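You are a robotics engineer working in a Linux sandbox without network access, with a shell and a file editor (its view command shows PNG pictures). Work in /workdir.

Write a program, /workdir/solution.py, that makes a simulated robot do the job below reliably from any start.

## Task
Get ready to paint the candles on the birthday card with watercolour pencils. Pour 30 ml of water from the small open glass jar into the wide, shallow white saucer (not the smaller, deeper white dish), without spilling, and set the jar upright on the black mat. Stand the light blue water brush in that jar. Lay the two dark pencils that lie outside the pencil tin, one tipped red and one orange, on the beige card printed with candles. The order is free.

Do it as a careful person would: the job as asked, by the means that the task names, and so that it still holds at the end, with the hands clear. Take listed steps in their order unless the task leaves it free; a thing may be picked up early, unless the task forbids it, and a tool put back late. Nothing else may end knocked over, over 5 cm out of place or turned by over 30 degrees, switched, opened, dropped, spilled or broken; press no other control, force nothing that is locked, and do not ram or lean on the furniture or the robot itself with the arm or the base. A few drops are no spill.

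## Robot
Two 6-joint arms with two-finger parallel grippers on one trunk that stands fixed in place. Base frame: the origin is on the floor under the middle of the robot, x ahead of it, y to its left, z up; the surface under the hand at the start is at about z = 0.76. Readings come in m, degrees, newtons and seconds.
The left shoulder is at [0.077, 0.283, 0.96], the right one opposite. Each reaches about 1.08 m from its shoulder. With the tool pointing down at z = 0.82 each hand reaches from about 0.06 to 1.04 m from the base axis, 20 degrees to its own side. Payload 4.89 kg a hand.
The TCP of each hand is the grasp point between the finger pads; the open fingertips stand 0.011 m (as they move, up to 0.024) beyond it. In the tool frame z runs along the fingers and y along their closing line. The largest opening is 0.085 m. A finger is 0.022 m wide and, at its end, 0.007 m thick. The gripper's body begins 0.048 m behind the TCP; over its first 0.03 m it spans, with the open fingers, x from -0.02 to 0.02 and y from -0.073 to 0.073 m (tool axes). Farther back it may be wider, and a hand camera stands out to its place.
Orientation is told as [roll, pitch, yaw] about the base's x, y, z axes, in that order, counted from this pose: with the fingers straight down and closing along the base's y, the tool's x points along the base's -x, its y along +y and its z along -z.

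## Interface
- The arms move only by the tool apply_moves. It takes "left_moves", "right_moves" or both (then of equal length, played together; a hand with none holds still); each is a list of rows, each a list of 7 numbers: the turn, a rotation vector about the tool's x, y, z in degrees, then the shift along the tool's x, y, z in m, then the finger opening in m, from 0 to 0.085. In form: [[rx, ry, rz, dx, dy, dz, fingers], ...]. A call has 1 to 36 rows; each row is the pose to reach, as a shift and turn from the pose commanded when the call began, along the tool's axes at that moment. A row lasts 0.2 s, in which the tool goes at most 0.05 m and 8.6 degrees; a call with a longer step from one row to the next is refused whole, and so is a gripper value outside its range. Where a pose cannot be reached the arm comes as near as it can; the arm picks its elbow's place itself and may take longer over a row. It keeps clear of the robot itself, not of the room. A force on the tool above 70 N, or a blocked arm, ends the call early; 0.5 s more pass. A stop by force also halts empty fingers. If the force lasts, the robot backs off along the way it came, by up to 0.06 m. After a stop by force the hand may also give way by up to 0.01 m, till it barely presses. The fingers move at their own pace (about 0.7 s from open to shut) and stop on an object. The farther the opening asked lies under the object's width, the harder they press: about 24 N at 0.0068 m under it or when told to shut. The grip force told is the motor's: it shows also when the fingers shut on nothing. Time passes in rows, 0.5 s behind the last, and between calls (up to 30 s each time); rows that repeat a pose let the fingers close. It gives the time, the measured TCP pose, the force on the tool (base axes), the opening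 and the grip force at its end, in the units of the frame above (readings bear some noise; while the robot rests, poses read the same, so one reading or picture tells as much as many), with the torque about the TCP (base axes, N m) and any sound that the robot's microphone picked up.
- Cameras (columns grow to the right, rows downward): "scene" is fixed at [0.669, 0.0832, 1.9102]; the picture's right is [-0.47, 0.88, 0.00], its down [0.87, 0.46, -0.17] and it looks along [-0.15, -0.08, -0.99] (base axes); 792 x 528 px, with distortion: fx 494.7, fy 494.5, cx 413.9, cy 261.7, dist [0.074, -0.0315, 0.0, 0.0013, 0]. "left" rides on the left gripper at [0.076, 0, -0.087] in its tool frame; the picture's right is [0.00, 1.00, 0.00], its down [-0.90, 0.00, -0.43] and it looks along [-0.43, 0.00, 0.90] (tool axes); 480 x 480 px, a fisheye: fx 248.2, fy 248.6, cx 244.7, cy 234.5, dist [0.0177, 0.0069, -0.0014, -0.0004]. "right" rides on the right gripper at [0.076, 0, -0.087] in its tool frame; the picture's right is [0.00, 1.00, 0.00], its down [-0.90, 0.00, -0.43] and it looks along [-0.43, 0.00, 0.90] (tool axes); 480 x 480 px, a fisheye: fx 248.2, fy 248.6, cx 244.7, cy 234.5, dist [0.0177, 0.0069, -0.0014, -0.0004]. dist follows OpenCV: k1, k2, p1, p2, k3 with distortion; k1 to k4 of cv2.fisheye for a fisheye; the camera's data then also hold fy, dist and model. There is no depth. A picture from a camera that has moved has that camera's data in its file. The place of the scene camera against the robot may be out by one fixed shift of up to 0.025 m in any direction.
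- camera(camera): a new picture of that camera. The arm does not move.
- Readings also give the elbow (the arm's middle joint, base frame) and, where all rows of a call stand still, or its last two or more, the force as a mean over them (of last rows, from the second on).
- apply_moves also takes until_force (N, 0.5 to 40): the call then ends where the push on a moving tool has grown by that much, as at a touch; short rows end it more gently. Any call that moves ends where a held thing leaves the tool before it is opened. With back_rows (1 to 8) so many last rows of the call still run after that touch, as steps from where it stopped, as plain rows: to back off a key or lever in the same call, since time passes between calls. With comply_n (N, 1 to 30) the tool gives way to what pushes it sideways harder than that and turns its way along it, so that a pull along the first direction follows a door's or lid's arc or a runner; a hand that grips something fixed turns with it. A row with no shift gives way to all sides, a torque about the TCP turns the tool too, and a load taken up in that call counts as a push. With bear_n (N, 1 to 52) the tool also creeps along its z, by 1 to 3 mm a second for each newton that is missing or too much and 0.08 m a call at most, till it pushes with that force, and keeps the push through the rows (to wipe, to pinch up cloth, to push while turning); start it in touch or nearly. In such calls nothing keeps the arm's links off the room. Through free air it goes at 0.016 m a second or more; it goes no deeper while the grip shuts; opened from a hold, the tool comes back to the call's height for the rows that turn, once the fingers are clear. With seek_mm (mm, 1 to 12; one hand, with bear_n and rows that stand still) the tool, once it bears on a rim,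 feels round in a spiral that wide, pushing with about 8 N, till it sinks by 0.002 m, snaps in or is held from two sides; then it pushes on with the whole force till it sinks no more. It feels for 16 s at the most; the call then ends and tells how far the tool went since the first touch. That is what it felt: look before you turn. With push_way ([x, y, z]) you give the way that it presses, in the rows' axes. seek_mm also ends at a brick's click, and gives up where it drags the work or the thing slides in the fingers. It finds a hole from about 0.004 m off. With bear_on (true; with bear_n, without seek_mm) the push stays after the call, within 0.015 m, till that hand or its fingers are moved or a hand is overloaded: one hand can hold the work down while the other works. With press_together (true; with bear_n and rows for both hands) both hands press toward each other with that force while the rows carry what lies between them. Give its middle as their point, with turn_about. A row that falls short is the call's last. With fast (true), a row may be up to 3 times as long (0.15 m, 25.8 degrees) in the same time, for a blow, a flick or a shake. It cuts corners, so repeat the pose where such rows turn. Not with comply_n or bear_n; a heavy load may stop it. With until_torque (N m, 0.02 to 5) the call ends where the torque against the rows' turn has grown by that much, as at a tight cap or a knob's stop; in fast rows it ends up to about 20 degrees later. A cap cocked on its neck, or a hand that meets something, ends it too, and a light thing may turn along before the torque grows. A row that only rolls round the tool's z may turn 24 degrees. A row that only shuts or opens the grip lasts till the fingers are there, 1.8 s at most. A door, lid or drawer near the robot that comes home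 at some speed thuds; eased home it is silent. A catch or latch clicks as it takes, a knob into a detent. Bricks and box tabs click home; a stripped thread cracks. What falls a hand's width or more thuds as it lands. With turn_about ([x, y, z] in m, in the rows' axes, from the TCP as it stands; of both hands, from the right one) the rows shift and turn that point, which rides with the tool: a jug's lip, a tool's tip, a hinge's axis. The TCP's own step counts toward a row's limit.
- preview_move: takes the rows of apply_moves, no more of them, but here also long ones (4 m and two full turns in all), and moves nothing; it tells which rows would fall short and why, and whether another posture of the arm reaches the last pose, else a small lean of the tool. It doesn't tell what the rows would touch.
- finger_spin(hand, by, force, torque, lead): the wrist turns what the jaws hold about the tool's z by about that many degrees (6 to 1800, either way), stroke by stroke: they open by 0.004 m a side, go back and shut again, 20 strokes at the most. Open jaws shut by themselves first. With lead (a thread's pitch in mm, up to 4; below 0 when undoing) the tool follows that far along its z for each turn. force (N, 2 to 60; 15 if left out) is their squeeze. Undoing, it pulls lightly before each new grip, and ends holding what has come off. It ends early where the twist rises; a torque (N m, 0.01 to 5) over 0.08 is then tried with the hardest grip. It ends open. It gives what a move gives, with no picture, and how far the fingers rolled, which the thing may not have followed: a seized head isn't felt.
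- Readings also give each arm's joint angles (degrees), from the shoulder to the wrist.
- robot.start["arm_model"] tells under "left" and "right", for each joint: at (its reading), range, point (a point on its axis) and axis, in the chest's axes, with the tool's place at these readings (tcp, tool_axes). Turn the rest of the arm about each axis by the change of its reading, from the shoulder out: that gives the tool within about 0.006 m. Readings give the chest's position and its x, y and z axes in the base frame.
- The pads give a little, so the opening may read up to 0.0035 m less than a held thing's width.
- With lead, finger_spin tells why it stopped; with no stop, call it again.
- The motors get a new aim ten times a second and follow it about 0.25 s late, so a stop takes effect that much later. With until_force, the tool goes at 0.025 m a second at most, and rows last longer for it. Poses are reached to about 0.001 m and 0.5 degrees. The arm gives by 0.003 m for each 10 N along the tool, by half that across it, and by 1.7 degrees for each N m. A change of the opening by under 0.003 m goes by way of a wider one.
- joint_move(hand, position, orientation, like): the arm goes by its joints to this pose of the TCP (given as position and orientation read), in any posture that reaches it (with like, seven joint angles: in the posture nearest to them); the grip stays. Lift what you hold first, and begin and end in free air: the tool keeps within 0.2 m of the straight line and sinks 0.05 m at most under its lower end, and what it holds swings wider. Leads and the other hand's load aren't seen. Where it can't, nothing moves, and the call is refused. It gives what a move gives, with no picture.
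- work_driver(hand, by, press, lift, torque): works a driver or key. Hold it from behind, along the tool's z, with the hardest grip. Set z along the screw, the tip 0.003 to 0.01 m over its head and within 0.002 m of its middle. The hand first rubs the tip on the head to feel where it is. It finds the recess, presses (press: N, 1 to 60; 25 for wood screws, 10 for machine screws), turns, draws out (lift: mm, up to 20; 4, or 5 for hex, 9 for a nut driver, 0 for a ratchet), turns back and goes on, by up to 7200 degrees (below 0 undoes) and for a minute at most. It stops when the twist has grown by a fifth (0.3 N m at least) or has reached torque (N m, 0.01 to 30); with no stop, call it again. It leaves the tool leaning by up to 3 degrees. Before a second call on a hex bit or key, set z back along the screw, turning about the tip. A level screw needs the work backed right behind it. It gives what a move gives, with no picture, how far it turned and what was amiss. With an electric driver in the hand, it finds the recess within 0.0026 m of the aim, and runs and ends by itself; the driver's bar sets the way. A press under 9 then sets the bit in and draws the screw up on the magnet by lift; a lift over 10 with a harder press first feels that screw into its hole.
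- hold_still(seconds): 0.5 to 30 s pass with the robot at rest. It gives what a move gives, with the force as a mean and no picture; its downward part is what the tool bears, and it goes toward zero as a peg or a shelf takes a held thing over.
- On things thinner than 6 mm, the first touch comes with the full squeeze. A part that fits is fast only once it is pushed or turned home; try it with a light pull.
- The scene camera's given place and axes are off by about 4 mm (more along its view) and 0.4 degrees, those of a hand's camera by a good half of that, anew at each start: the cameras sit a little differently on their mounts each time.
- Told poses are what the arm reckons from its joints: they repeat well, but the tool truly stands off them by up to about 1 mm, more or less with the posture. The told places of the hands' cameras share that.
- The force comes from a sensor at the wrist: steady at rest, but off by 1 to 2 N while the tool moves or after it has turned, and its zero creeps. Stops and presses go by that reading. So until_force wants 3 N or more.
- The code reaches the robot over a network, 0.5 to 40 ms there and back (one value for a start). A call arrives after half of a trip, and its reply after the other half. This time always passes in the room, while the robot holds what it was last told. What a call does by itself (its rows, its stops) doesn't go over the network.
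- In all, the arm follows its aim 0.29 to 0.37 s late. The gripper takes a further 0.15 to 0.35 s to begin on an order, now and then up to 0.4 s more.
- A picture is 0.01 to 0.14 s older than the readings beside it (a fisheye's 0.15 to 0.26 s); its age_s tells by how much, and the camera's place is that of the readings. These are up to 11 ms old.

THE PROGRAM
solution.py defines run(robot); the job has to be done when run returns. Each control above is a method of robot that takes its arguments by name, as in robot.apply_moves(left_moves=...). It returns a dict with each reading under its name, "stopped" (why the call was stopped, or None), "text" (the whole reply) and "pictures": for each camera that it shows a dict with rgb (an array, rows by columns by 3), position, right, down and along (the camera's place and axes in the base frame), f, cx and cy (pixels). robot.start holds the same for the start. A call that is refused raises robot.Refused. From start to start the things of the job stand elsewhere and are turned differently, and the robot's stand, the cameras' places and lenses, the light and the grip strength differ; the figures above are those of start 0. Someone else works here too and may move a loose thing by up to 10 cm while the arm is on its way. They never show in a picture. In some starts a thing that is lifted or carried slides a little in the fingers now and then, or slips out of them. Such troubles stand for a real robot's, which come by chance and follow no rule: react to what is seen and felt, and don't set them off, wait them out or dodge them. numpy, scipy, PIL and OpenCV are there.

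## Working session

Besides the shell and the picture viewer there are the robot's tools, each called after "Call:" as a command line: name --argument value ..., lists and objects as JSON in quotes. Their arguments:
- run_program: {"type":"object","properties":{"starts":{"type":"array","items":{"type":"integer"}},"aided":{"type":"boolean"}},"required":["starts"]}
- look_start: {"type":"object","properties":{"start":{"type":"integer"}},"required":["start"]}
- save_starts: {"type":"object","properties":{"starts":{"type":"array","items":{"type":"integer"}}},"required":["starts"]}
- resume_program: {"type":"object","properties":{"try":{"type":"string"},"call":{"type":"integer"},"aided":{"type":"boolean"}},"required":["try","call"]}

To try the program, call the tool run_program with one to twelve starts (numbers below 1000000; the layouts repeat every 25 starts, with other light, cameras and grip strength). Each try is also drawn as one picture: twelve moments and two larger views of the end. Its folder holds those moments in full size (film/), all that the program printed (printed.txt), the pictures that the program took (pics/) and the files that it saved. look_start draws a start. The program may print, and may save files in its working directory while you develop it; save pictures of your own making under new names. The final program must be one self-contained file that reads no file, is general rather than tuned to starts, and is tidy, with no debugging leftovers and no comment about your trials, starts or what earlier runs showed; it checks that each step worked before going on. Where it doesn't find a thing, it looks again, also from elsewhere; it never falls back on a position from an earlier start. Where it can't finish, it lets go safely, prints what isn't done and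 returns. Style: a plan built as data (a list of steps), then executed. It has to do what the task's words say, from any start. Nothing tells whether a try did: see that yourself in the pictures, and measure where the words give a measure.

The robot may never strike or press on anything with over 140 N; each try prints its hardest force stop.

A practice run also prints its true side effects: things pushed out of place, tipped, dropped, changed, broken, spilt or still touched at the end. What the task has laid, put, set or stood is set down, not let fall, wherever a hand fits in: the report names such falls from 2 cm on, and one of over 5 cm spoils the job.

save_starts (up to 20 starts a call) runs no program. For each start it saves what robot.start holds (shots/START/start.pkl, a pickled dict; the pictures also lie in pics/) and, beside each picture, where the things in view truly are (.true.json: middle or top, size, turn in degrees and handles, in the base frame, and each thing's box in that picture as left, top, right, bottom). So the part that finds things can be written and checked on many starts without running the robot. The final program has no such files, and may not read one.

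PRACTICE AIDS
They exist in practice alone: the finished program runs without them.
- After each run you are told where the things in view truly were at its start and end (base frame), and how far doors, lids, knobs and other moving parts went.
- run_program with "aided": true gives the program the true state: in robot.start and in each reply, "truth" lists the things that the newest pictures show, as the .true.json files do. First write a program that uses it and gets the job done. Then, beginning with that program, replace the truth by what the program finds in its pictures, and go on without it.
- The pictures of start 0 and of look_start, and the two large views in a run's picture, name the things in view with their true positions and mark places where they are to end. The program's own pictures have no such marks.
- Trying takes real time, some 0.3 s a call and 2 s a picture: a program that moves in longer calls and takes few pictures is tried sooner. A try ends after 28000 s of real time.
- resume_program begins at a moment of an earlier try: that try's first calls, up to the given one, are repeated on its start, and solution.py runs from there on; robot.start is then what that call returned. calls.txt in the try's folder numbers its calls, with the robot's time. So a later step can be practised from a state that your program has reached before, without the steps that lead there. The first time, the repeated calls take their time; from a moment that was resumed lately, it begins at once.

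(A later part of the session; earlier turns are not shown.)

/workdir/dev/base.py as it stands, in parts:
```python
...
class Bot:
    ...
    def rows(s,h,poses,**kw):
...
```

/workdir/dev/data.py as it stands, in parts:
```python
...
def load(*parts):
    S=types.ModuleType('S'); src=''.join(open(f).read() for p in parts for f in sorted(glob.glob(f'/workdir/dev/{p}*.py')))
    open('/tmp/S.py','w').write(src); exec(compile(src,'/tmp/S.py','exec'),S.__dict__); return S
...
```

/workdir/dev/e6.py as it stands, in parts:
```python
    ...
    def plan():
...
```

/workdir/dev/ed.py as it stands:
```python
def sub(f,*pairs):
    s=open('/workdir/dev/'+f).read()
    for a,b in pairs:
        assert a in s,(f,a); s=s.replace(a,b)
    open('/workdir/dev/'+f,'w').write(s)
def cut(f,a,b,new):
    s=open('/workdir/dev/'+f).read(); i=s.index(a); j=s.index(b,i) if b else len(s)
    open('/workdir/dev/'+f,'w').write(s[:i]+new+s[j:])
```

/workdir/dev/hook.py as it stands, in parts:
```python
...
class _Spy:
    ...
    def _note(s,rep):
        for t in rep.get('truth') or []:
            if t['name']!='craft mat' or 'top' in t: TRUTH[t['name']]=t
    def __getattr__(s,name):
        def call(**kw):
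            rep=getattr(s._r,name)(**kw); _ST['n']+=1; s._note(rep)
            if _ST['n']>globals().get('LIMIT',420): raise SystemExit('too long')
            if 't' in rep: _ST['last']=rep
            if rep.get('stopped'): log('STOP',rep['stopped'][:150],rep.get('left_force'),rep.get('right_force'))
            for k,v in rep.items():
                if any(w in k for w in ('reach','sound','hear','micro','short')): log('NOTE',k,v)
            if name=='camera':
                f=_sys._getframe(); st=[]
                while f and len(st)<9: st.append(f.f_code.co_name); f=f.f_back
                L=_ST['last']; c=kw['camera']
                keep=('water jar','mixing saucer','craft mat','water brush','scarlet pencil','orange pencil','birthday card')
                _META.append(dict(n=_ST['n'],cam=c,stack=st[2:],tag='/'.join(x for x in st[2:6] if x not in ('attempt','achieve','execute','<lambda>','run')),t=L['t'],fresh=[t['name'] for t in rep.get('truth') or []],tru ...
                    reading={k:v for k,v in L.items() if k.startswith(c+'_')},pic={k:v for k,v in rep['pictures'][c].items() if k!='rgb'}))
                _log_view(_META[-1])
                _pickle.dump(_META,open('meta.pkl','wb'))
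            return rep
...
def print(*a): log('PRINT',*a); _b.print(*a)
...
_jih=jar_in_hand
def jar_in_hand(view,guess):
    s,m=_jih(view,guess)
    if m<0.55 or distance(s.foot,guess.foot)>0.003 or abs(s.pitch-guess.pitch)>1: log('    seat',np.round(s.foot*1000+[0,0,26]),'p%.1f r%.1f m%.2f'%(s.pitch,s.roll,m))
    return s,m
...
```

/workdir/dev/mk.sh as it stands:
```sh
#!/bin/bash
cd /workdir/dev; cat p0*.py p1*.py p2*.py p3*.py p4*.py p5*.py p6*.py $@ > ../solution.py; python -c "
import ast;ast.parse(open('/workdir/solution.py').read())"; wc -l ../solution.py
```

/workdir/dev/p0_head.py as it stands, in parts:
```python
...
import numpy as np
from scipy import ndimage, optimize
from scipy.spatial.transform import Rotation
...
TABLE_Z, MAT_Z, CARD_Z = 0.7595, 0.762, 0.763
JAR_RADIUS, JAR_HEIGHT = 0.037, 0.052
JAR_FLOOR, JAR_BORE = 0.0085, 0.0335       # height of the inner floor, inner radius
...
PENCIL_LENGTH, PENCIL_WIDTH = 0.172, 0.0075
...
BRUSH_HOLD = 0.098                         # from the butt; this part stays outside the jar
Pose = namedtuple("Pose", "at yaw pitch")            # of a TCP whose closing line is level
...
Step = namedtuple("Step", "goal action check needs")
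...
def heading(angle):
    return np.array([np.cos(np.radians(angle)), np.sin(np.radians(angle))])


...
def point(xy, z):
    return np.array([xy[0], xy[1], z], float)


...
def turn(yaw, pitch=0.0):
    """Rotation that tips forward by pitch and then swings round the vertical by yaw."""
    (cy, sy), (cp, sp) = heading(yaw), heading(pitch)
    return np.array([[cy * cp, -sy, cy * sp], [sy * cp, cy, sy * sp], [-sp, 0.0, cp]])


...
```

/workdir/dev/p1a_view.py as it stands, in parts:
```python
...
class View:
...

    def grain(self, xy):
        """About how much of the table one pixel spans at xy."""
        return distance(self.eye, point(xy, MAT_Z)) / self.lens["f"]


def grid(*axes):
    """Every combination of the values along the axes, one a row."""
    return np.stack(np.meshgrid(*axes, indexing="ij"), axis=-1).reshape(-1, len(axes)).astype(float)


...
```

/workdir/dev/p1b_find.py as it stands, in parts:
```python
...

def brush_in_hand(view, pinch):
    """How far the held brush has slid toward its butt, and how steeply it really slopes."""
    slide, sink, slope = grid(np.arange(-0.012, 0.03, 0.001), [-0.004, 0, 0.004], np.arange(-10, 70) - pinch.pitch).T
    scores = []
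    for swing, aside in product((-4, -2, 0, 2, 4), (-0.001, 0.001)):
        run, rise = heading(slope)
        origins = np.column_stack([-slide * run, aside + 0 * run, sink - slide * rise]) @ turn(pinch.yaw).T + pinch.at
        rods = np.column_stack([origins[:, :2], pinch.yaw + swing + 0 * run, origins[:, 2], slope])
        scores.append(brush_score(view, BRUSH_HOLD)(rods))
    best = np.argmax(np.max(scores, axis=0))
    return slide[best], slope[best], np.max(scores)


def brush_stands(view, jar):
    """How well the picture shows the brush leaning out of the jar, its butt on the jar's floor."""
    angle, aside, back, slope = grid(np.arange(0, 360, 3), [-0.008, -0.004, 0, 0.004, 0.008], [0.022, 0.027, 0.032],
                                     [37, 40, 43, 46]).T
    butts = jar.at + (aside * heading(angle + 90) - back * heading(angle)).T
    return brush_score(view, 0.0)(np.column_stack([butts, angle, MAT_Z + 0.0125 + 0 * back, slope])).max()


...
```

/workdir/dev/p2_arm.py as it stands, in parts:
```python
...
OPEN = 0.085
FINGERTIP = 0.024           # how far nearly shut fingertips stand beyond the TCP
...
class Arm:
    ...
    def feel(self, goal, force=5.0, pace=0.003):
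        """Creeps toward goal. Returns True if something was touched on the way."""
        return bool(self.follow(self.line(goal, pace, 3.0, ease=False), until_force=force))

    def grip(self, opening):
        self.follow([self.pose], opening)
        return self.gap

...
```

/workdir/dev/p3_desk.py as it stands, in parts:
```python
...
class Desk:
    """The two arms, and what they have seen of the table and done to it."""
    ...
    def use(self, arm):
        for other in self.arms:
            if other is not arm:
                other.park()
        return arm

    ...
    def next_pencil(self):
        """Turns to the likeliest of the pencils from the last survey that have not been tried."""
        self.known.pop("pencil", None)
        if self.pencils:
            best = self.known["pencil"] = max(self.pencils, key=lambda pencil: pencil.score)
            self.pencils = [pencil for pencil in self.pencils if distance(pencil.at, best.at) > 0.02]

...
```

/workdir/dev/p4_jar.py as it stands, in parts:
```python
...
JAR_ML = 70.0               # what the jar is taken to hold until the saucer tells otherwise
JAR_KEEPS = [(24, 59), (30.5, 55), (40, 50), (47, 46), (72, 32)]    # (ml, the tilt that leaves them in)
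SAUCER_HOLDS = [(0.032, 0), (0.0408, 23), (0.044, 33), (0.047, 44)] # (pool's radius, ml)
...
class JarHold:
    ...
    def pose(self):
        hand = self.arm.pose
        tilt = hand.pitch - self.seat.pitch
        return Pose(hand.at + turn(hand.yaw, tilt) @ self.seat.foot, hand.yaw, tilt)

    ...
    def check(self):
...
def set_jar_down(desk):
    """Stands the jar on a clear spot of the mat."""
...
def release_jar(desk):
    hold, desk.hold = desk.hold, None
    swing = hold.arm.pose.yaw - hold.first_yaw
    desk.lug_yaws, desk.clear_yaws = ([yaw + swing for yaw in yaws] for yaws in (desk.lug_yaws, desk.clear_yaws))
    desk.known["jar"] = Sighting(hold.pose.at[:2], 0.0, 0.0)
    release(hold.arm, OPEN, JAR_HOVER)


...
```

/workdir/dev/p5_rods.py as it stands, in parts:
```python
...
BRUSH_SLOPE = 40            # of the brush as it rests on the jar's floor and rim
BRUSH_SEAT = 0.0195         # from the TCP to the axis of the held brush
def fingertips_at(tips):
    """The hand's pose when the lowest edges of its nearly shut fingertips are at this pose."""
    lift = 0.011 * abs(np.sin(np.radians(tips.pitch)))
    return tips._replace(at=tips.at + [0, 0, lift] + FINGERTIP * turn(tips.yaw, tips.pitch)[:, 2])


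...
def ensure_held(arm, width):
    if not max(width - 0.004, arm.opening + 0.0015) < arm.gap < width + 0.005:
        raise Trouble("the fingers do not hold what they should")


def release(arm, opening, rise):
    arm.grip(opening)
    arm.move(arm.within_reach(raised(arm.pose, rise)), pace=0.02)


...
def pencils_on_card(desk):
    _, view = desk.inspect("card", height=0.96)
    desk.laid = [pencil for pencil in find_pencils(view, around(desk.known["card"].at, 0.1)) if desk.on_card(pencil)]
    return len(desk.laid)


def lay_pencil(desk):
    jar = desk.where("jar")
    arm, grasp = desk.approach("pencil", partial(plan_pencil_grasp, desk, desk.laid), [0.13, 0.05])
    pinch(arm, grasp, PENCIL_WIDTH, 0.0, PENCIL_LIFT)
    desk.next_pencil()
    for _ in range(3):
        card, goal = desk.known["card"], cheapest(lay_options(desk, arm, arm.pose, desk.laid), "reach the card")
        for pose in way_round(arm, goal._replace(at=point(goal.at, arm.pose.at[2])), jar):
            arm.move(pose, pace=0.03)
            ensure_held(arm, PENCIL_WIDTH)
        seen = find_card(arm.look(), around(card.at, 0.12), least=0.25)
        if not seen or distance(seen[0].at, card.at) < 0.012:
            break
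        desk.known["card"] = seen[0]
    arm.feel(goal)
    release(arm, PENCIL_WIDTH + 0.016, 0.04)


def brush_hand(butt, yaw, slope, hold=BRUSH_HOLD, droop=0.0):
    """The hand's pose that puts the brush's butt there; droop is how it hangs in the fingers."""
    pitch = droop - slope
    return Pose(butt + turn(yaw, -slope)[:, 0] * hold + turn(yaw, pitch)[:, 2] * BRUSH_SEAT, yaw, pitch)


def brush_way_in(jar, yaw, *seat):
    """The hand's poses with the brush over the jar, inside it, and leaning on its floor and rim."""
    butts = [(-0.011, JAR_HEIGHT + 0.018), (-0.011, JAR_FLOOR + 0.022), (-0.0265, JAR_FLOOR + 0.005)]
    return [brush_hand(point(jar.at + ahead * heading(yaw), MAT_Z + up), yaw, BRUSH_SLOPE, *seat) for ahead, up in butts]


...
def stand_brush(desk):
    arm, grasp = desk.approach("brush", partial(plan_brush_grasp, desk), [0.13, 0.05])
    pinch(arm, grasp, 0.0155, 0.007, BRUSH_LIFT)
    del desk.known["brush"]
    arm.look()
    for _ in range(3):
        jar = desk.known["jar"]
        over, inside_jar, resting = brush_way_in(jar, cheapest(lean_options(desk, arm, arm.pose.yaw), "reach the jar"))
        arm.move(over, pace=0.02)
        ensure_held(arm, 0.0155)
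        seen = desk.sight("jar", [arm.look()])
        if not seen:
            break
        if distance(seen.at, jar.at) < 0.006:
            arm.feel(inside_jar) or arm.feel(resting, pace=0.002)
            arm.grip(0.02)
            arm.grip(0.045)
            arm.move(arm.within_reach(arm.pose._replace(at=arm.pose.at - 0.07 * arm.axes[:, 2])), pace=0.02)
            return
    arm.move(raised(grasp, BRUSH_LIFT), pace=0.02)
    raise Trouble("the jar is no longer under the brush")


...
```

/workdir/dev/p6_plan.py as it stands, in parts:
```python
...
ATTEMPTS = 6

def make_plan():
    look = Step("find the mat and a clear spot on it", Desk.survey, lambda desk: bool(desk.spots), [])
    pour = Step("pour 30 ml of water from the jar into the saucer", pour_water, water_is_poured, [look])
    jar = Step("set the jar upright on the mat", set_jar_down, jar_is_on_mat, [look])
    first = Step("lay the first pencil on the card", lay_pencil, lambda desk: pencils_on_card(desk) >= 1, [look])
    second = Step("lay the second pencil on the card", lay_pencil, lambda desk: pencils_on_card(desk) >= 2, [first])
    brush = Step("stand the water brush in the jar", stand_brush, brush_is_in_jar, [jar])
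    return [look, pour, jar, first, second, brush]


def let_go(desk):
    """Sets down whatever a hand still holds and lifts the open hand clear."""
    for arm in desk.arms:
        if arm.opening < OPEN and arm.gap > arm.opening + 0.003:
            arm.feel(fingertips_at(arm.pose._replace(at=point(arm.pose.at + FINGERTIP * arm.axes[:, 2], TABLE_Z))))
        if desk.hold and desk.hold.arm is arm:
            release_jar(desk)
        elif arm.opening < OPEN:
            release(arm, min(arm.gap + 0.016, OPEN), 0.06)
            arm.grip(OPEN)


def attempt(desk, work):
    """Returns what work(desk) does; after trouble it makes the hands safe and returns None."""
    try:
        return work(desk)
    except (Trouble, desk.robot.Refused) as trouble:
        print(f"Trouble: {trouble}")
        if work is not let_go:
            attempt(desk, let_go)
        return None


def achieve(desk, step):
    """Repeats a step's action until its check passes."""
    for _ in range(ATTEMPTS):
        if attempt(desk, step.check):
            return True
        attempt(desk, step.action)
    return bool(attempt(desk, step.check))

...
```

```bash
cd /workdir/dev && cat ed.py lg.py show.py data.py ev.py | head -150; python - <<'E'
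import json,glob,numpy as np
for s in range(20):
    T={}
    for f in glob.glob(f'/workdir/shots/{s}/pics/*.true.json'):
        d=json.load(open(f))
        for t in (d if isinstance(d,list) else d.get('things',d)):
            if t['name']!='craft mat' or 'top' in t: T[t['name']]=t
    m=np.array(T['craft mat']['top'][:2])
    print(s,m.round(2),*[(n[:6],(np.array((T[n].get('centre') or T[n]['top'])[:2])-m).round(2).tolist(),T[n].get('turn')) for n in ('scarlet pencil','orange pencil','mixing saucer','water jar') if n in T])
E
```

```text
def sub(f,*pairs):
    s=open('/workdir/dev/'+f).read()
    for a,b in pairs:
        assert a in s,(f,a); s=s.replace(a,b)
    open('/workdir/dev/'+f,'w').write(s)
def cut(f,a,b,new):
    s=open('/workdir/dev/'+f).read(); i=s.index(a); j=s.index(b,i) if b else len(s)
    open('/workdir/dev/'+f,'w').write(s[:i]+new+s[j:])
import sys,re,glob
for d in sorted(sum((glob.glob('/workdir/runs/'+p) for p in sys.argv[1:]),[])):
    print('==',d.split('/')[-1]); last=None
    for l in open(d+'/log.txt'):
        l=l.rstrip(); m=re.search(r'hold \S+ \[(.*)\] tilt (\d+) hand (\S+)',l)
        if m:
            v=[float(x) for x in m[1].split()]+[abs(float(m[2])-abs(float(m[3])))]
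            if last is None or 'take_jar' in l or max(abs(a-b) for a,b in zip(v,last))>1.6: print(l); last=v
            continue
        m=re.search(r'sight (\w+).* s(\S+) err (\d+)',l)
        if m:
            last=None
            if int(m[3])<(8 if m[1]=='mat' else 4) and float(m[2])>{'jar':0.38,'mat':0.65}.get(m[1],0.83): continue
        print(re.sub(r'the force on the tool changed by.*line, .*?\[','touch [',l)[:170])
import sys; sys.path.insert(0,'/workdir/dev')
from data import *; from mont import mont
M=[]
for a in sys.argv[1:]:
    if '_' in a: A=list(metas(a))
    else: M+=[m for m in A if str(m['n'])==a or m['tag']==a]
mont([rgb(m) for m in M],'/workdir/v/m.png',3 if len(M)!=4 and len(M)!=2 else 2,[m['id']+' '+str(m['tag']) for m in M])
import pickle,glob,cv2,numpy as np,os
def metas(*pats):
    for d in sorted(sum((glob.glob('/workdir/runs/'+p) for p in pats),[])):
        try: M=pickle.load(open(d+'/meta.pkl','rb'))
        except Exception: continue
        F=sorted((f for f in glob.glob(d+'/pics/*.png') if not os.path.basename(f).startswith('000')),key=lambda f:int(os.path.basename(f).split('_')[0]))
        for m,f in zip(M,F):
            assert m['cam'] in os.path.basename(f)
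            m['file']=f; m['dir']=d; m['id']=d.split('/')[-1].replace('_start','s')+':%d'%m['n']; yield m
def rgb(m): return np.ascontiguousarray(cv2.imread(m['file'])[...,::-1])
def pic(m): return dict(m['pic'],rgb=rgb(m))
import json,types,sys
from scipy.spatial.transform import Rotation
def shots():
    for i in range(20):
        d=pickle.load(open(f'/workdir/shots/{i}/start.pkl','rb')); T={}
        for c in ('scene','left','right'):
            for t in json.load(open(f'/workdir/shots/{i}/pics/000_{c}.true.json'))['things']:
                if t['name']!='craft mat' or 'top' in t: T.setdefault(t['name'],t)
        for c in ('left','right','scene'):
            yield dict(id=f'shot{i}{c[0]}',cam=c,tag='shot' if c!='scene' else 'scene',truth=T,file=f'/workdir/shots/{i}/pics/000_{c}.png',dir=f'shot{i}',n=0,
                reading={k:v for k,v in d.items() if k.startswith(c+'_')},pic={k:v for k,v in d['pictures'][c].items() if k!='rgb'})
def load(*parts):
    S=types.ModuleType('S'); src=''.join(open(f).read() for p in parts for f in sorted(glob.glob(f'/workdir/dev/{p}*.py')))
    open('/tmp/S.py','w').write(src); exec(compile(src,'/tmp/S.py','exec'),S.__dict__); return S
class FakeArm:
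    def __init__(s,m,wb=(1,1,1),off=np.zeros(3)):
        s.side=c=m['cam']; s.reading=r=m['reading']; s.gap=r[c+'_finger_gap']; s.white_balance=np.float32(wb); s.camera_offset=off
    def measured(s):
        return np.array(s.reading[s.side+'_position']),Rotation.from_euler('xyz',s.reading[s.side+'_orientation'],degrees=True).as_matrix()@np.diag([-1.,1,-1])

_CAL={}
def views(S,M):
    """yield (m, view) with calibration from the same run's mid picture"""
    M=list(M)
    for m in M:
        if m['cam']=='scene': continue
        k=(m['dir'],m['cam'])
        if k not in _CAL:
            if m['tag']=='shot':
                v=S.View(pic(m),FakeArm(m)); g=S.colour_gains(v); _CAL[k]=(g if abs(np.log(g[0]/g[2]))<0.16 else np.ones(3),np.zeros(3))
            else:
                ref=[r for r in metas(os.path.basename(m['dir'])) if r['cam']==m['cam']]; ref=ref[1:3] if os.path.basename(m['dir'])<'009' else ref[0:2]
                v=[S.View(pic(r),FakeArm(r)) for r in ref]; _CAL[k]=(S.colour_gains(v[0]),S.camera_shift(v))
        yield m,S.View(pic(m),FakeArm(m,*_CAL[k]))
def old(d):
    for f in sorted(glob.glob(f'/workdir/runs/{d}/*.pkl')):
        r=pickle.load(open(f,'rb'))
        if 'right' not in r['pictures']: continue
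        p=r['pictures']['right']; C=np.array([p['right'],p['down'],p['along']]).T; a=np.radians(25.45)
        Q=C@np.array([[0,1,0],[-np.cos(a),0,-np.sin(a)],[-np.sin(a),0,np.cos(a)]]); tcp=np.array(p['position'])-Q@[0.076,0,-0.0863]
        m=dict(cam='right',id=d+f[-16:],tag=os.path.basename(f).split('_')[1].split('.')[0],truth={t['name']:t for t in r['truth']},
               reading=dict(right_position=tcp,right_finger_gap=0.073,right_orientation=Rotation.from_matrix(Q@np.diag([-1.,1,-1])).as_euler('xyz',degrees=True)))
        yield m,p
import sys,time; sys.path.insert(0,'/workdir/dev')
from data import *; from mont import mont
S=load('p0','p1')
def rep(F,t,per=360):
    c=np.array(t.get('centre',t.get('top'))[:2])
    if not F: return 'none'
    f=F[0]; e=(f.at-c)*1000
    o=[g.score for g in F if S.distance(g.at,c)>0.03]
    return '%4.0f %4.0f %4.0f s%.2f/%.2f'%(*e,S.wrap(f.angle-t.get('yaw',0),per),f.score,max(o+[0]))
0 [0.84 0.14] ('scarle', [-0.44, 0.15], None) ('orange', [-0.43, -0.3], None) ('mixing', [-0.16, -0.43], None) ('water ', [0.09, -0.17], None)
1 [0.84 0.29] ('scarle', [-0.42, -0.1], None) ('orange', [-0.31, -0.35], None) ('mixing', [-0.16, -0.42], None) ('water ', [0.16, -0.22], None)
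2 [0.84 0.19] ('scarle', [-0.49, 0.0], None) ('orange', [-0.36, -0.14], None) ('mixing', [-0.16, -0.43], None) ('water ', [0.14, -0.23], None)
3 [0.84 0.14] ('scarle', [-0.39, 0.13], None) ('orange', [-0.37, -0.4], None) ('mixing', [-0.16, -0.43], None) ('water ', [0.12, -0.18], None)
4 [0.84 0.14] ('scarle', [-0.41, 0.25], None) ('orange', [-0.37, -0.42], None) ('mixing', [-0.21, -0.43], None) ('water ', [0.13, -0.3], None)
5 [0.79 0.19] ('scarle', [-0.44, 0.03], None) ('orange', [-0.45, -0.4], None) ('mixing', [-0.16, -0.43], None) ('water ', [-0.01, -0.32], None)
6 [0.84 0.14] ('scarle', [-0.47, -0.07], None) ('orange', [-0.32, -0.41], None) ('mixing', [-0.18, -0.44], None) ('water ', [0.15, -0.14], None)
7 [0.79 0.09] ('scarle', [-0.42, 0.22], None) ('orange', [-0.47, -0.06], None) ('mixing', [-0.16, -0.43], None) ('water ', [0.01, -0.32], None)
8 [0.74 0.14] ('scarle', [-0.36, 0.32], None) ('orange', [-0.34, -0.3], None) ('mixing', [-0.23, -0.44], None) ('water ', [-0.02, -0.14], None)
9 [0.74 0.24] ('scarle', [-0.41, 0.12], None) ('orange', [-0.38, -0.35], None) ('mixing', [-0.16, -0.43], None) ('water ', [0.11, -0.28], None)
10 [0.84 0.19] ('scarle', [-0.42, 0.04], None) ('orange', [-0.43, -0.13], None) ('mixing', [-0.14, -0.43], None) ('water ', [-0.02, -0.31], None)
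11 [0.79 0.24] ('scarle', [-0.32, 0.34], None) ('orange', [-0.35, 0.04], None) ('mixing', [-0.16, -0.43], None) ('water ', [0.14, -0.1], None)
12 [0.79 0.19] ('scarle', [-0.33, 0.18], None) ('orange', [-0.33, -0.1], None) ('mixing', [-0.16, -0.43], None) ('water ', [0.19, -0.21], None)
13 [0.89 0.14] ('scarle', [-0.41, 0.14], None) ('orange', [-0.27, -0.41], None) ('mixing', [-0.16, -0.43], None) ('water ', [0.08, -0.24], None)
14 [0.79 0.19] ('scarle', [-0.38, 0.16], None) ('orange', [-0.31, -0.08], None) ('mixing', [-0.15, -0.43], None) ('water ', [0.19, -0.19], None)
15 [0.89 0.14] ('scarle', [-0.45, 0.13], None) ('orange', [-0.32, -0.23], None) ('mixing', [-0.16, -0.43], None) ('water ', [0.1, -0.24], None)
16 [0.94 0.19] ('scarle', [-0.26, 0.06], None) ('orange', [-0.46, -0.26], None) ('mixing', [-0.22, -0.43], None) ('water ', [0.01, -0.16], None)
17 [0.69 0.24] ('scarle', [-0.4, -0.03], None) ('orange', [-0.47, -0.21], None) ('mixing', [-0.17, -0.44], None) ('water ', [0.2, -0.07], None)
18 [0.84 0.24] ('scarle', [-0.48, 0.22], None) ('orange', [-0.33, -0.29], None) ('mixing', [-0.16, -0.43], None) ('water ', [0.18, -0.24], None)
19 [0.69 0.14] ('scarle', [-0.45, 0.1], None) ('orange', [-0.32, -0.11], None) ('mixing', [-0.24, -0.42], None) ('water ', [0.19, -0.05], None)
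```

View /workdir/start0/pics/000_scene.png

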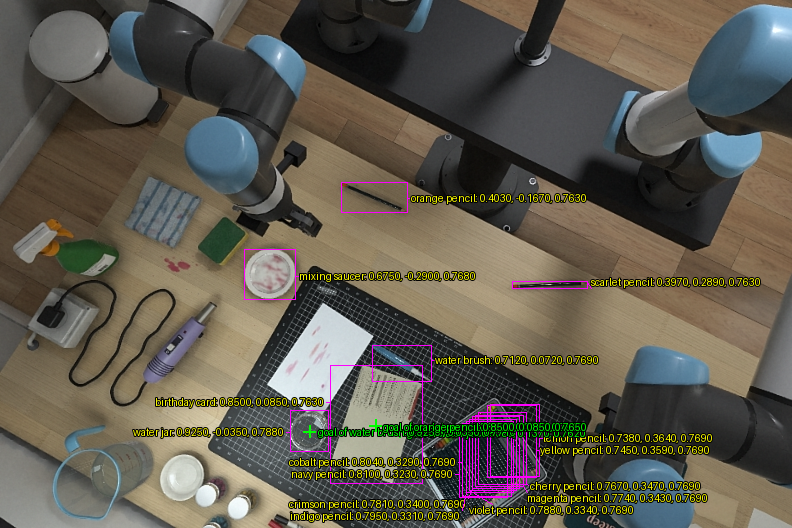

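```bash
cd /workdir/dev && python - <<'E'
from ed import *
cut('p1b_find.py','def brush_in_hand','def brush_stands','')
cut('p1a_view.py','\n    def grain','\n\ndef grid','')
sub('p0_head.py',('from scipy import ndimage, optimize','from scipy import ndimage'))
sub('p5_rods.py',
('''    desk.next_pencil()
    for _ in range(3):
        card, goal''','''    del desk.known["pencil"]
    for _ in range(3):
        card, goal'''),
('''    arm.feel(goal)
    release(arm, PENCIL_WIDTH + 0.016, 0.04)
''','''    arm.feel(goal)
    ensure_held(arm, PENCIL_WIDTH)
    release(arm, PENCIL_WIDTH + 0.016, 0.04)
    desk.next_pencil()
'''),
('''    butts = [(-0.011, JAR_HEIGHT + 0.018), (-0.011, JAR_FLOOR + 0.022), (-0.0265, JAR_FLOOR + 0.005)]
    return [brush_hand(point(jar.at + ahead * heading(yaw), MAT_Z + up), yaw, BRUSH_SLOPE, *seat) for ahead, up in butts]
''','''    butts = [(-0.011, JAR_HEIGHT + 0.018, BRUSH_SLOPE / 2), (-0.011, JAR_FLOOR + 0.022, BRUSH_SLOPE),
             (-0.0265, JAR_FLOOR + 0.005, BRUSH_SLOPE)]
    return [brush_hand(point(jar.at + ahead * heading(yaw), MAT_Z + up), yaw, slope) for ahead, up, slope in butts]
'''),
('def brush_way_in(jar, yaw, *seat):','def brush_way_in(jar, yaw):'),
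('''def brush_hand(butt, yaw, slope, hold=BRUSH_HOLD, droop=0.0):
    """The hand's pose that puts the brush's butt there; droop is how it hangs in the fingers."""
    pitch = droop - slope
    return Pose(butt + turn(yaw, -slope)[:, 0] * hold + turn(yaw, pitch)[:, 2] * BRUSH_SEAT, yaw, pitch)
''','''def brush_hand(butt, yaw, slope):
    """The hand's pose that puts the held brush's butt there."""
    return Pose(butt + turn(yaw, -slope) @ [BRUSH_HOLD, 0, BRUSH_SEAT], yaw, -slope)
'''),
('''    del desk.known["brush"]
    arm.look()
''','''    del desk.known["brush"]
'''))
cut('p6_plan.py','def make_plan',None,'''def make_plan():
    look = Step("find the mat and a clear spot on it", Desk.survey, lambda desk: bool(desk.spots), [])
    pour = Step("pour 30 ml of water from the jar into the saucer", pour_water, water_is_poured, [look])
    jar = Step("set the jar upright on the mat", set_jar_down, jar_is_on_mat, [look])
    first = Step("lay one pencil on the card", lay_pencil, lambda desk: pencils_on_card(desk) >= 1, [look])
    both = Step("lay both pencils on the card", lay_pencil, lambda desk: pencils_on_card(desk) >= 2, [first])
    brush = Step("stand the water brush in the jar", stand_brush, brush_is_in_jar, [jar])
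    # A step that comes a second time is only checked, unless its work has been disturbed.
    return [look, pour, jar, first, both, jar, brush, both]


def rescue_jar(desk):
    """Rights a jar that is still in the fingers and takes it back to the mat."""
    if desk.hold and desk.hold.arm.grip(0) > 0.06:
        desk.hold.firm = False
        desk.hold.check()
        set_jar_down(desk)


def let_go(desk):
    """Sets down whatever a hand still holds and lifts the open hand clear."""
    for arm in desk.arms:
        if arm.opening == OPEN:
            continue
        if arm.grip(arm.opening) > arm.opening + 0.003:
            arm.feel(fingertips_at(arm.pose._replace(at=point(arm.pose.at + FINGERTIP * arm.axes[:, 2], TABLE_Z))))
            if desk.hold:
                release_jar(desk)
            else:
                release(arm, min(arm.gap + 0.016, OPEN), 0.06)
        else:
            release(arm, arm.opening, 0.06)
        desk.hold = None
        arm.grip(OPEN)


def attempt(desk, work, remedies=(rescue_jar, let_go)):
    """Returns what work(desk) does; after trouble it makes the hands safe and returns None."""
    try:
        return work(desk)
    except (Trouble, desk.robot.Refused) as trouble:
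        print(f"Trouble: {trouble}")
    for remedy in remedies:
        attempt(desk, remedy, remedies=())
    return None


def achieve(desk, step):
    """Repeats a step's action until its check passes."""
    for _ in range(ATTEMPTS):
        if attempt(desk, step.check):
            return True
        attempt(desk, step.action)
    return bool(attempt(desk, step.check))


def execute(plan, desk):
    """Works through the plan. Returns the steps that could not be done."""
    undone = []
    for step in plan:
        if step not in undone and (any(need in undone for need in step.needs) or not achieve(desk, step)):
            undone.append(step)
    return undone


def run(robot):
    desk = Desk(robot)
    undone = execute(make_plan(), desk)
    attempt(desk, lambda desk: desk.use(None))
    for step in undone:
        print(f"Not done: {step.goal}")
    if not undone:
        print(f"Done; about {desk.poured:.0f} ml poured.")
''')
E
grep -n "held thing\|left the tool" -r /workdir/runs/01[0-3]*/log.txt | cut -c1-260; grep -A14 "left the tool" /workdir/runs/012_start28/log.txt /workdir/runs/013_start28/log.txt | cut -c1-200 | head -60
```

```text
(no output)
```

```bash
cd /workdir/runs; ls; grep -il "held\|left the" */log.txt */printed.txt */calls.txt 2>/dev/null; grep -h "STOP" */log.txt | grep -v "force on the tool changed" | cut -c1-260 | head; python ../dev/lg.py 013_start28 012_start28 | head -80
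```

```text
002_start0
003_start8
004_start8
005_start10
005_start33
005_start5
005_start8
005_start9
006_start10
006_start5
006_start7
006_start8
006_start9
007_start0
008_start5
008_start7
008_start9
009_start1
009_start9
010_start9
011_start1
011_start10
011_start16
011_start17
011_start2
011_start4
012_start28
012_start31
012_start36
012_start37
012_start38
012_start43
013_start28
013_start31
013_start36
013_start37
013_start38
013_start43
014_start43
015_start28
016_start38
006_start10/log.txt
006_start5/log.txt
006_start7/log.txt
006_start8/log.txt
006_start9/log.txt
007_start0/log.txt
008_start5/log.txt
008_start7/log.txt
008_start9/log.txt
015_start28/printed.txt
== 012_start28
 14  21.6    4 sight jar 6 [ 0.956 -0.052] 0 s0.52 err 5 3.3s
 14  21.6    8 sight saucer 6 [ 0.669 -0.287] 0 s0.98 err 6 2.9s
 18  36.4   28 sight jar 1 [ 0.954 -0.05 ] 0 s0.52 err 4 0.1s
 31  58.8   65   hold set_jar_down [1. 1. 4.] tilt 0 hand 0.0 gap 0.0736 y60 p-25
 50  76.3  128 STOP stopped in row 15 (right hand): touch [-0.4, 0.0, 0.2] [-0.3, 0.3, -1.8]
 64  98.7  181   hold attempt [ 5. -0. -5.] tilt 0 hand 0.0 gap 0.074 y55 p-21
 86 134.6  294 STOP stopped in row 15 (right hand): touch [-0.3, -0.6, -0.7] [-0.4, -0.1, -1.2]
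 96 147.3  318   hold attempt [-2.  0. -0.] tilt 0 hand 0.0 gap 0.0736 y55 p-31
 98 149.0  325   hold go [ -3.   0. -18.] tilt 2 hand 0.1 gap 0.074 y55 p-31
109 164.8  375   hold go [ -3.   1. -18.] tilt 26 hand 26.0 gap 0.074 y-0 p-5
115 175.0  406   hold go [ -4.   1. -18.] tilt 3 hand 0.3 gap 0.0733 y27 p-31
118 182.9  418 STOP stopped in row 14 (right hand): touch [0.2, 0.1, -0.4] [-0.1, -0.1, -1.7]
122 187.1  426 sight jar 1 [0.673 0.172] 0 s0.44 err 5 0.1s
128 195.4  437   hold attempt [ 8.  0. -4.] tilt 0 hand 0.0 gap 0.0733 y55 p-24
150 230.4  550 STOP stopped in row 15 (right hand): touch [-0.2, 0.3, -0.4] [-0.2, 0.1, -1.4]
160 242.5  573   hold attempt [ 0.  0. -4.] tilt 0 hand 0.0 gap 0.0733 y55 p-26
181 274.8  643   hold go [ 0. -0. -5.] tilt 3 hand -0.1 gap 0.0724 y55 p-26
182 278.2  648 STOP stopped in row 14 (right hand): touch [0.0, 0.0, -0.6] [-0.1, -0.2, -1.5]
192 290.4  665   hold attempt [  7.  -1. -20.] tilt 0 hand 0.0 gap 0.0724 y55 p-21
196 295.4  677   hold go [  7.   1. -25.] tilt 3 hand -0.2 gap 0.0716 y37 p-21
202 304.8  696   hold go [  7.   2. -29.] tilt 4 hand -0.2 gap 0.0713 y55 p-21
203 307.9  699 STOP stopped in row 13 (right hand): touch [0.1, 0.2, 0.2] [0.2, 0.2, -1.5]
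207 312.0  707 sight jar 1 [0.66  0.164] 0 s0.51 err 5 0.1s
213 320.1  720   hold attempt [  5.   1. -11.] tilt 0 hand 0.0 gap 0.0727 y55 p-23
215 321.8  724   hold go [  5.   0. -12.] tilt 3 hand 0.0 gap 0.0724 y55 p-23
219 328.3  743   hold go [  3.   0. -12.] tilt 4 hand 0.1 gap 0.0724 y18 p-23
224 337.8  760 STOP stopped in row 13 (right hand): touch [-0.1, 0.6, -0.5] [-0.1, 0.3, -1.4]
234 350.1  780   hold attempt [ 3.  1. -0.] tilt 0 hand 0.0 gap 0.0724 y55 p-23
238 355.1  792   hold go [ 4.  0. -0.] tilt 3 hand 0.2 gap 0.0724 y37 p-23
254 385.8  877   hold go [ 4.  0. -0.] tilt 2 hand 2.1 gap 0.0724 y27 p-21
257 393.5  888 STOP stopped in row 13 (right hand): touch [-0.4, 0.3, 0.1] [0.2, 0.4, -2.3]
265 407.1  907 sight jar 1 [0.655 0.161] 0 s0.49 err 5 0.2s
271 415.5  921   hold attempt [5. 0. 2.] tilt 0 hand 0.0 gap 0.0724 y55 p-27
294 461.3 1033 STOP stopped in row 15 (right hand): touch [-0.2, 0.0, 0.5] [0.1, 0.5, 0.2]
308 483.4 1059   hold attempt [1. 0. 1.] tilt 0 hand 0.0 gap 0.0724 y55 p-33
328 522.8 1158   hold go [-3. -0. -2.] tilt 5 hand -0.0 gap 0.0724 y27 p-33
331 530.5 1174 STOP stopped in row 14 (right hand): touch [-0.4, 0.4, -0.1] [-0.2, 0.4, 1.1]
345 552.6 1204   hold attempt [3. 0. 3.] tilt 0 hand 0.0 gap 0.0724 y55 p-22
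368 600.4 1348 STOP stopped in row 15 (right hand): touch [0.2, 0.2, 0.3] [0.0, 0.3, -1.5]
382 622.9 1382   hold attempt [ 4.  0. -3.] tilt 0 hand 0.0 gap 0.0724 y55 p-30
386 628.4 1396   hold go [ 13.   0. -26.] tilt 0 hand -0.2 gap 0.0724 y37 p-30
388 631.8 1406   hold go [ 23.   4. -28.] tilt 9 hand 0.1 gap 0.068 y18 p-30
395 648.5 1463   hold go [ 23.   5. -29.] tilt 54 hand 53.9 gap 0.068 y-0 p24
402 665.1 1549   hold go [ 23.   5. -28.] tilt 9 hand -0.2 gap 0.068 y27 p-31
405 672.4 1562 STOP stopped in row 13 (right hand): touch [-0.2, -0.2, 0.2] [-0.1, 0.0, -0.1]
413 685.7 1581 sight jar 1 [0.642 0.159] 0 s0.45 err 4 0.2s
== 013_start28
 14  21.7   -0 sight mat 6 [0.833 0.131] 0 s0.77 err 8 1.4s
 14  21.7    2 sight card 6 [0.848 0.082] 10 s0.95 err 4 2.1s
 14  21.7   12 sight jar 6 [ 0.953 -0.05 ] 0 s0.53 err 5 10.2s
 14  21.7   22 sight saucer 6 [ 0.67  -0.288] 0 s0.98 err 5 8.3s
 14  21.7   24 PRINT aim 30
 35  69.5   96   hold carry [2. 0. 3.] tilt 0 hand 0.0 gap 0.0736 y60 p-25
 37  71.2  101   hold carry [1. 0. 2.] tilt 2 hand -0.3 gap 0.0733 y53 p-25
 55  87.6  143   hold tip_jar [1. 0. 2.] tilt 14 hand 14.7 gap 0.0733 y-0 p-10
 61  96.5  185     seat [2. 1. 3.] p-23.5 r1.0 m0.71
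 98 135.3  345 STOP stopped in row 14 (right hand): touch [0.4, -0.1, -1.1] [-0.6, -0.1, 1.0]
103 143.7  357 pool 42.94
103 143.7  357 PRINT kept 40.0 poured 32.2
112 158.9  383   hold carry [3. 0. 4.] tilt 0 hand 0.0 gap 0.0733 y55 p-25
112 158.9  383     seat [1. 0. 5.] p-23.5 r-0.2 m0.76
114 161.2  388     seat [2. 1. 4.] p-24.8 r-0.2 m0.82
117 169.3  406 NOTE right hand out of reach, approached as far as the arm can row 4 (row 4: joint 3 at its end (1 is at the shoulder); short by 0.003 m and 3.0 degrees)
```

```bash
cd /workdir/dev && python - <<'E'
from ed import *
sub('hook.py',('def jar_in_hand(view,guess):\n    s,m=_jih(view,guess)','def jar_in_hand(view,guess,may_swing):\n    s,m=_jih(view,guess,may_swing)'),
("""            rep=getattr(s._r,name)(**kw); _ST['n']+=1; s._note(rep)
""","""            rep=(_inject(s,kw) if name=='apply_moves' and '_inject' in globals() else None) or getattr(s._r,name)(**kw); _ST['n']+=1; s._note(rep)
"""))
open('inject.py','w').write('''

LIMIT=520
def _inject(spy,kw):
    f=_sys._getframe(); st=[]
    while f and len(st)<9: st.append(f.f_code.co_name); f=f.f_back
    rng=_ST.setdefault('rng',np.random.default_rng(int(abs(spy.start['left_position'][0])*1e4)))
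    k=[k for k in kw if k.endswith('_moves')][0]; rows=kw[k]
    if st[3]!='move' or st[4] not in ('lay_pencil','stand_brush'): return
    c=_ST[st[4]]=_ST.get(st[4],0)+1
    if (st[4],c) not in (('lay_pencil',2),('lay_pencil',6),('stand_brush',1)): return
    n=max(1,int(len(rows)*rng.uniform(0.15,0.7)))
    spy._r.apply_moves(**{k:rows[:n]+[rows[n-1][:6]+[0.03]]*3+[rows[n-1]]})
    rep=spy._r.apply_moves(**{k:[[0]*6+[rows[0][6]]]})
    return dict(rep,stopped='INJECTED drop')
''')
E
sed -i 's/(30.5, 55), (40, 50), (47, 46)/(31, 56), (40, 51), (47, 46.7)/; s/\[(24, 59), /[(24, 59.6), /' p4_jar.py; grep -n JAR_KEEPS p4_jar.py; ./mk.sh hook.py inject.py
```

```text
5:JAR_KEEPS = [(24, 59.6), (31, 56), (40, 51), (47, 46.7), (72, 32)]    # (ml, the tilt that leaves them in)
150:    hold, (amounts, tilts) = desk.hold, np.transpose(JAR_KEEPS)
1344 ../solution.py
```

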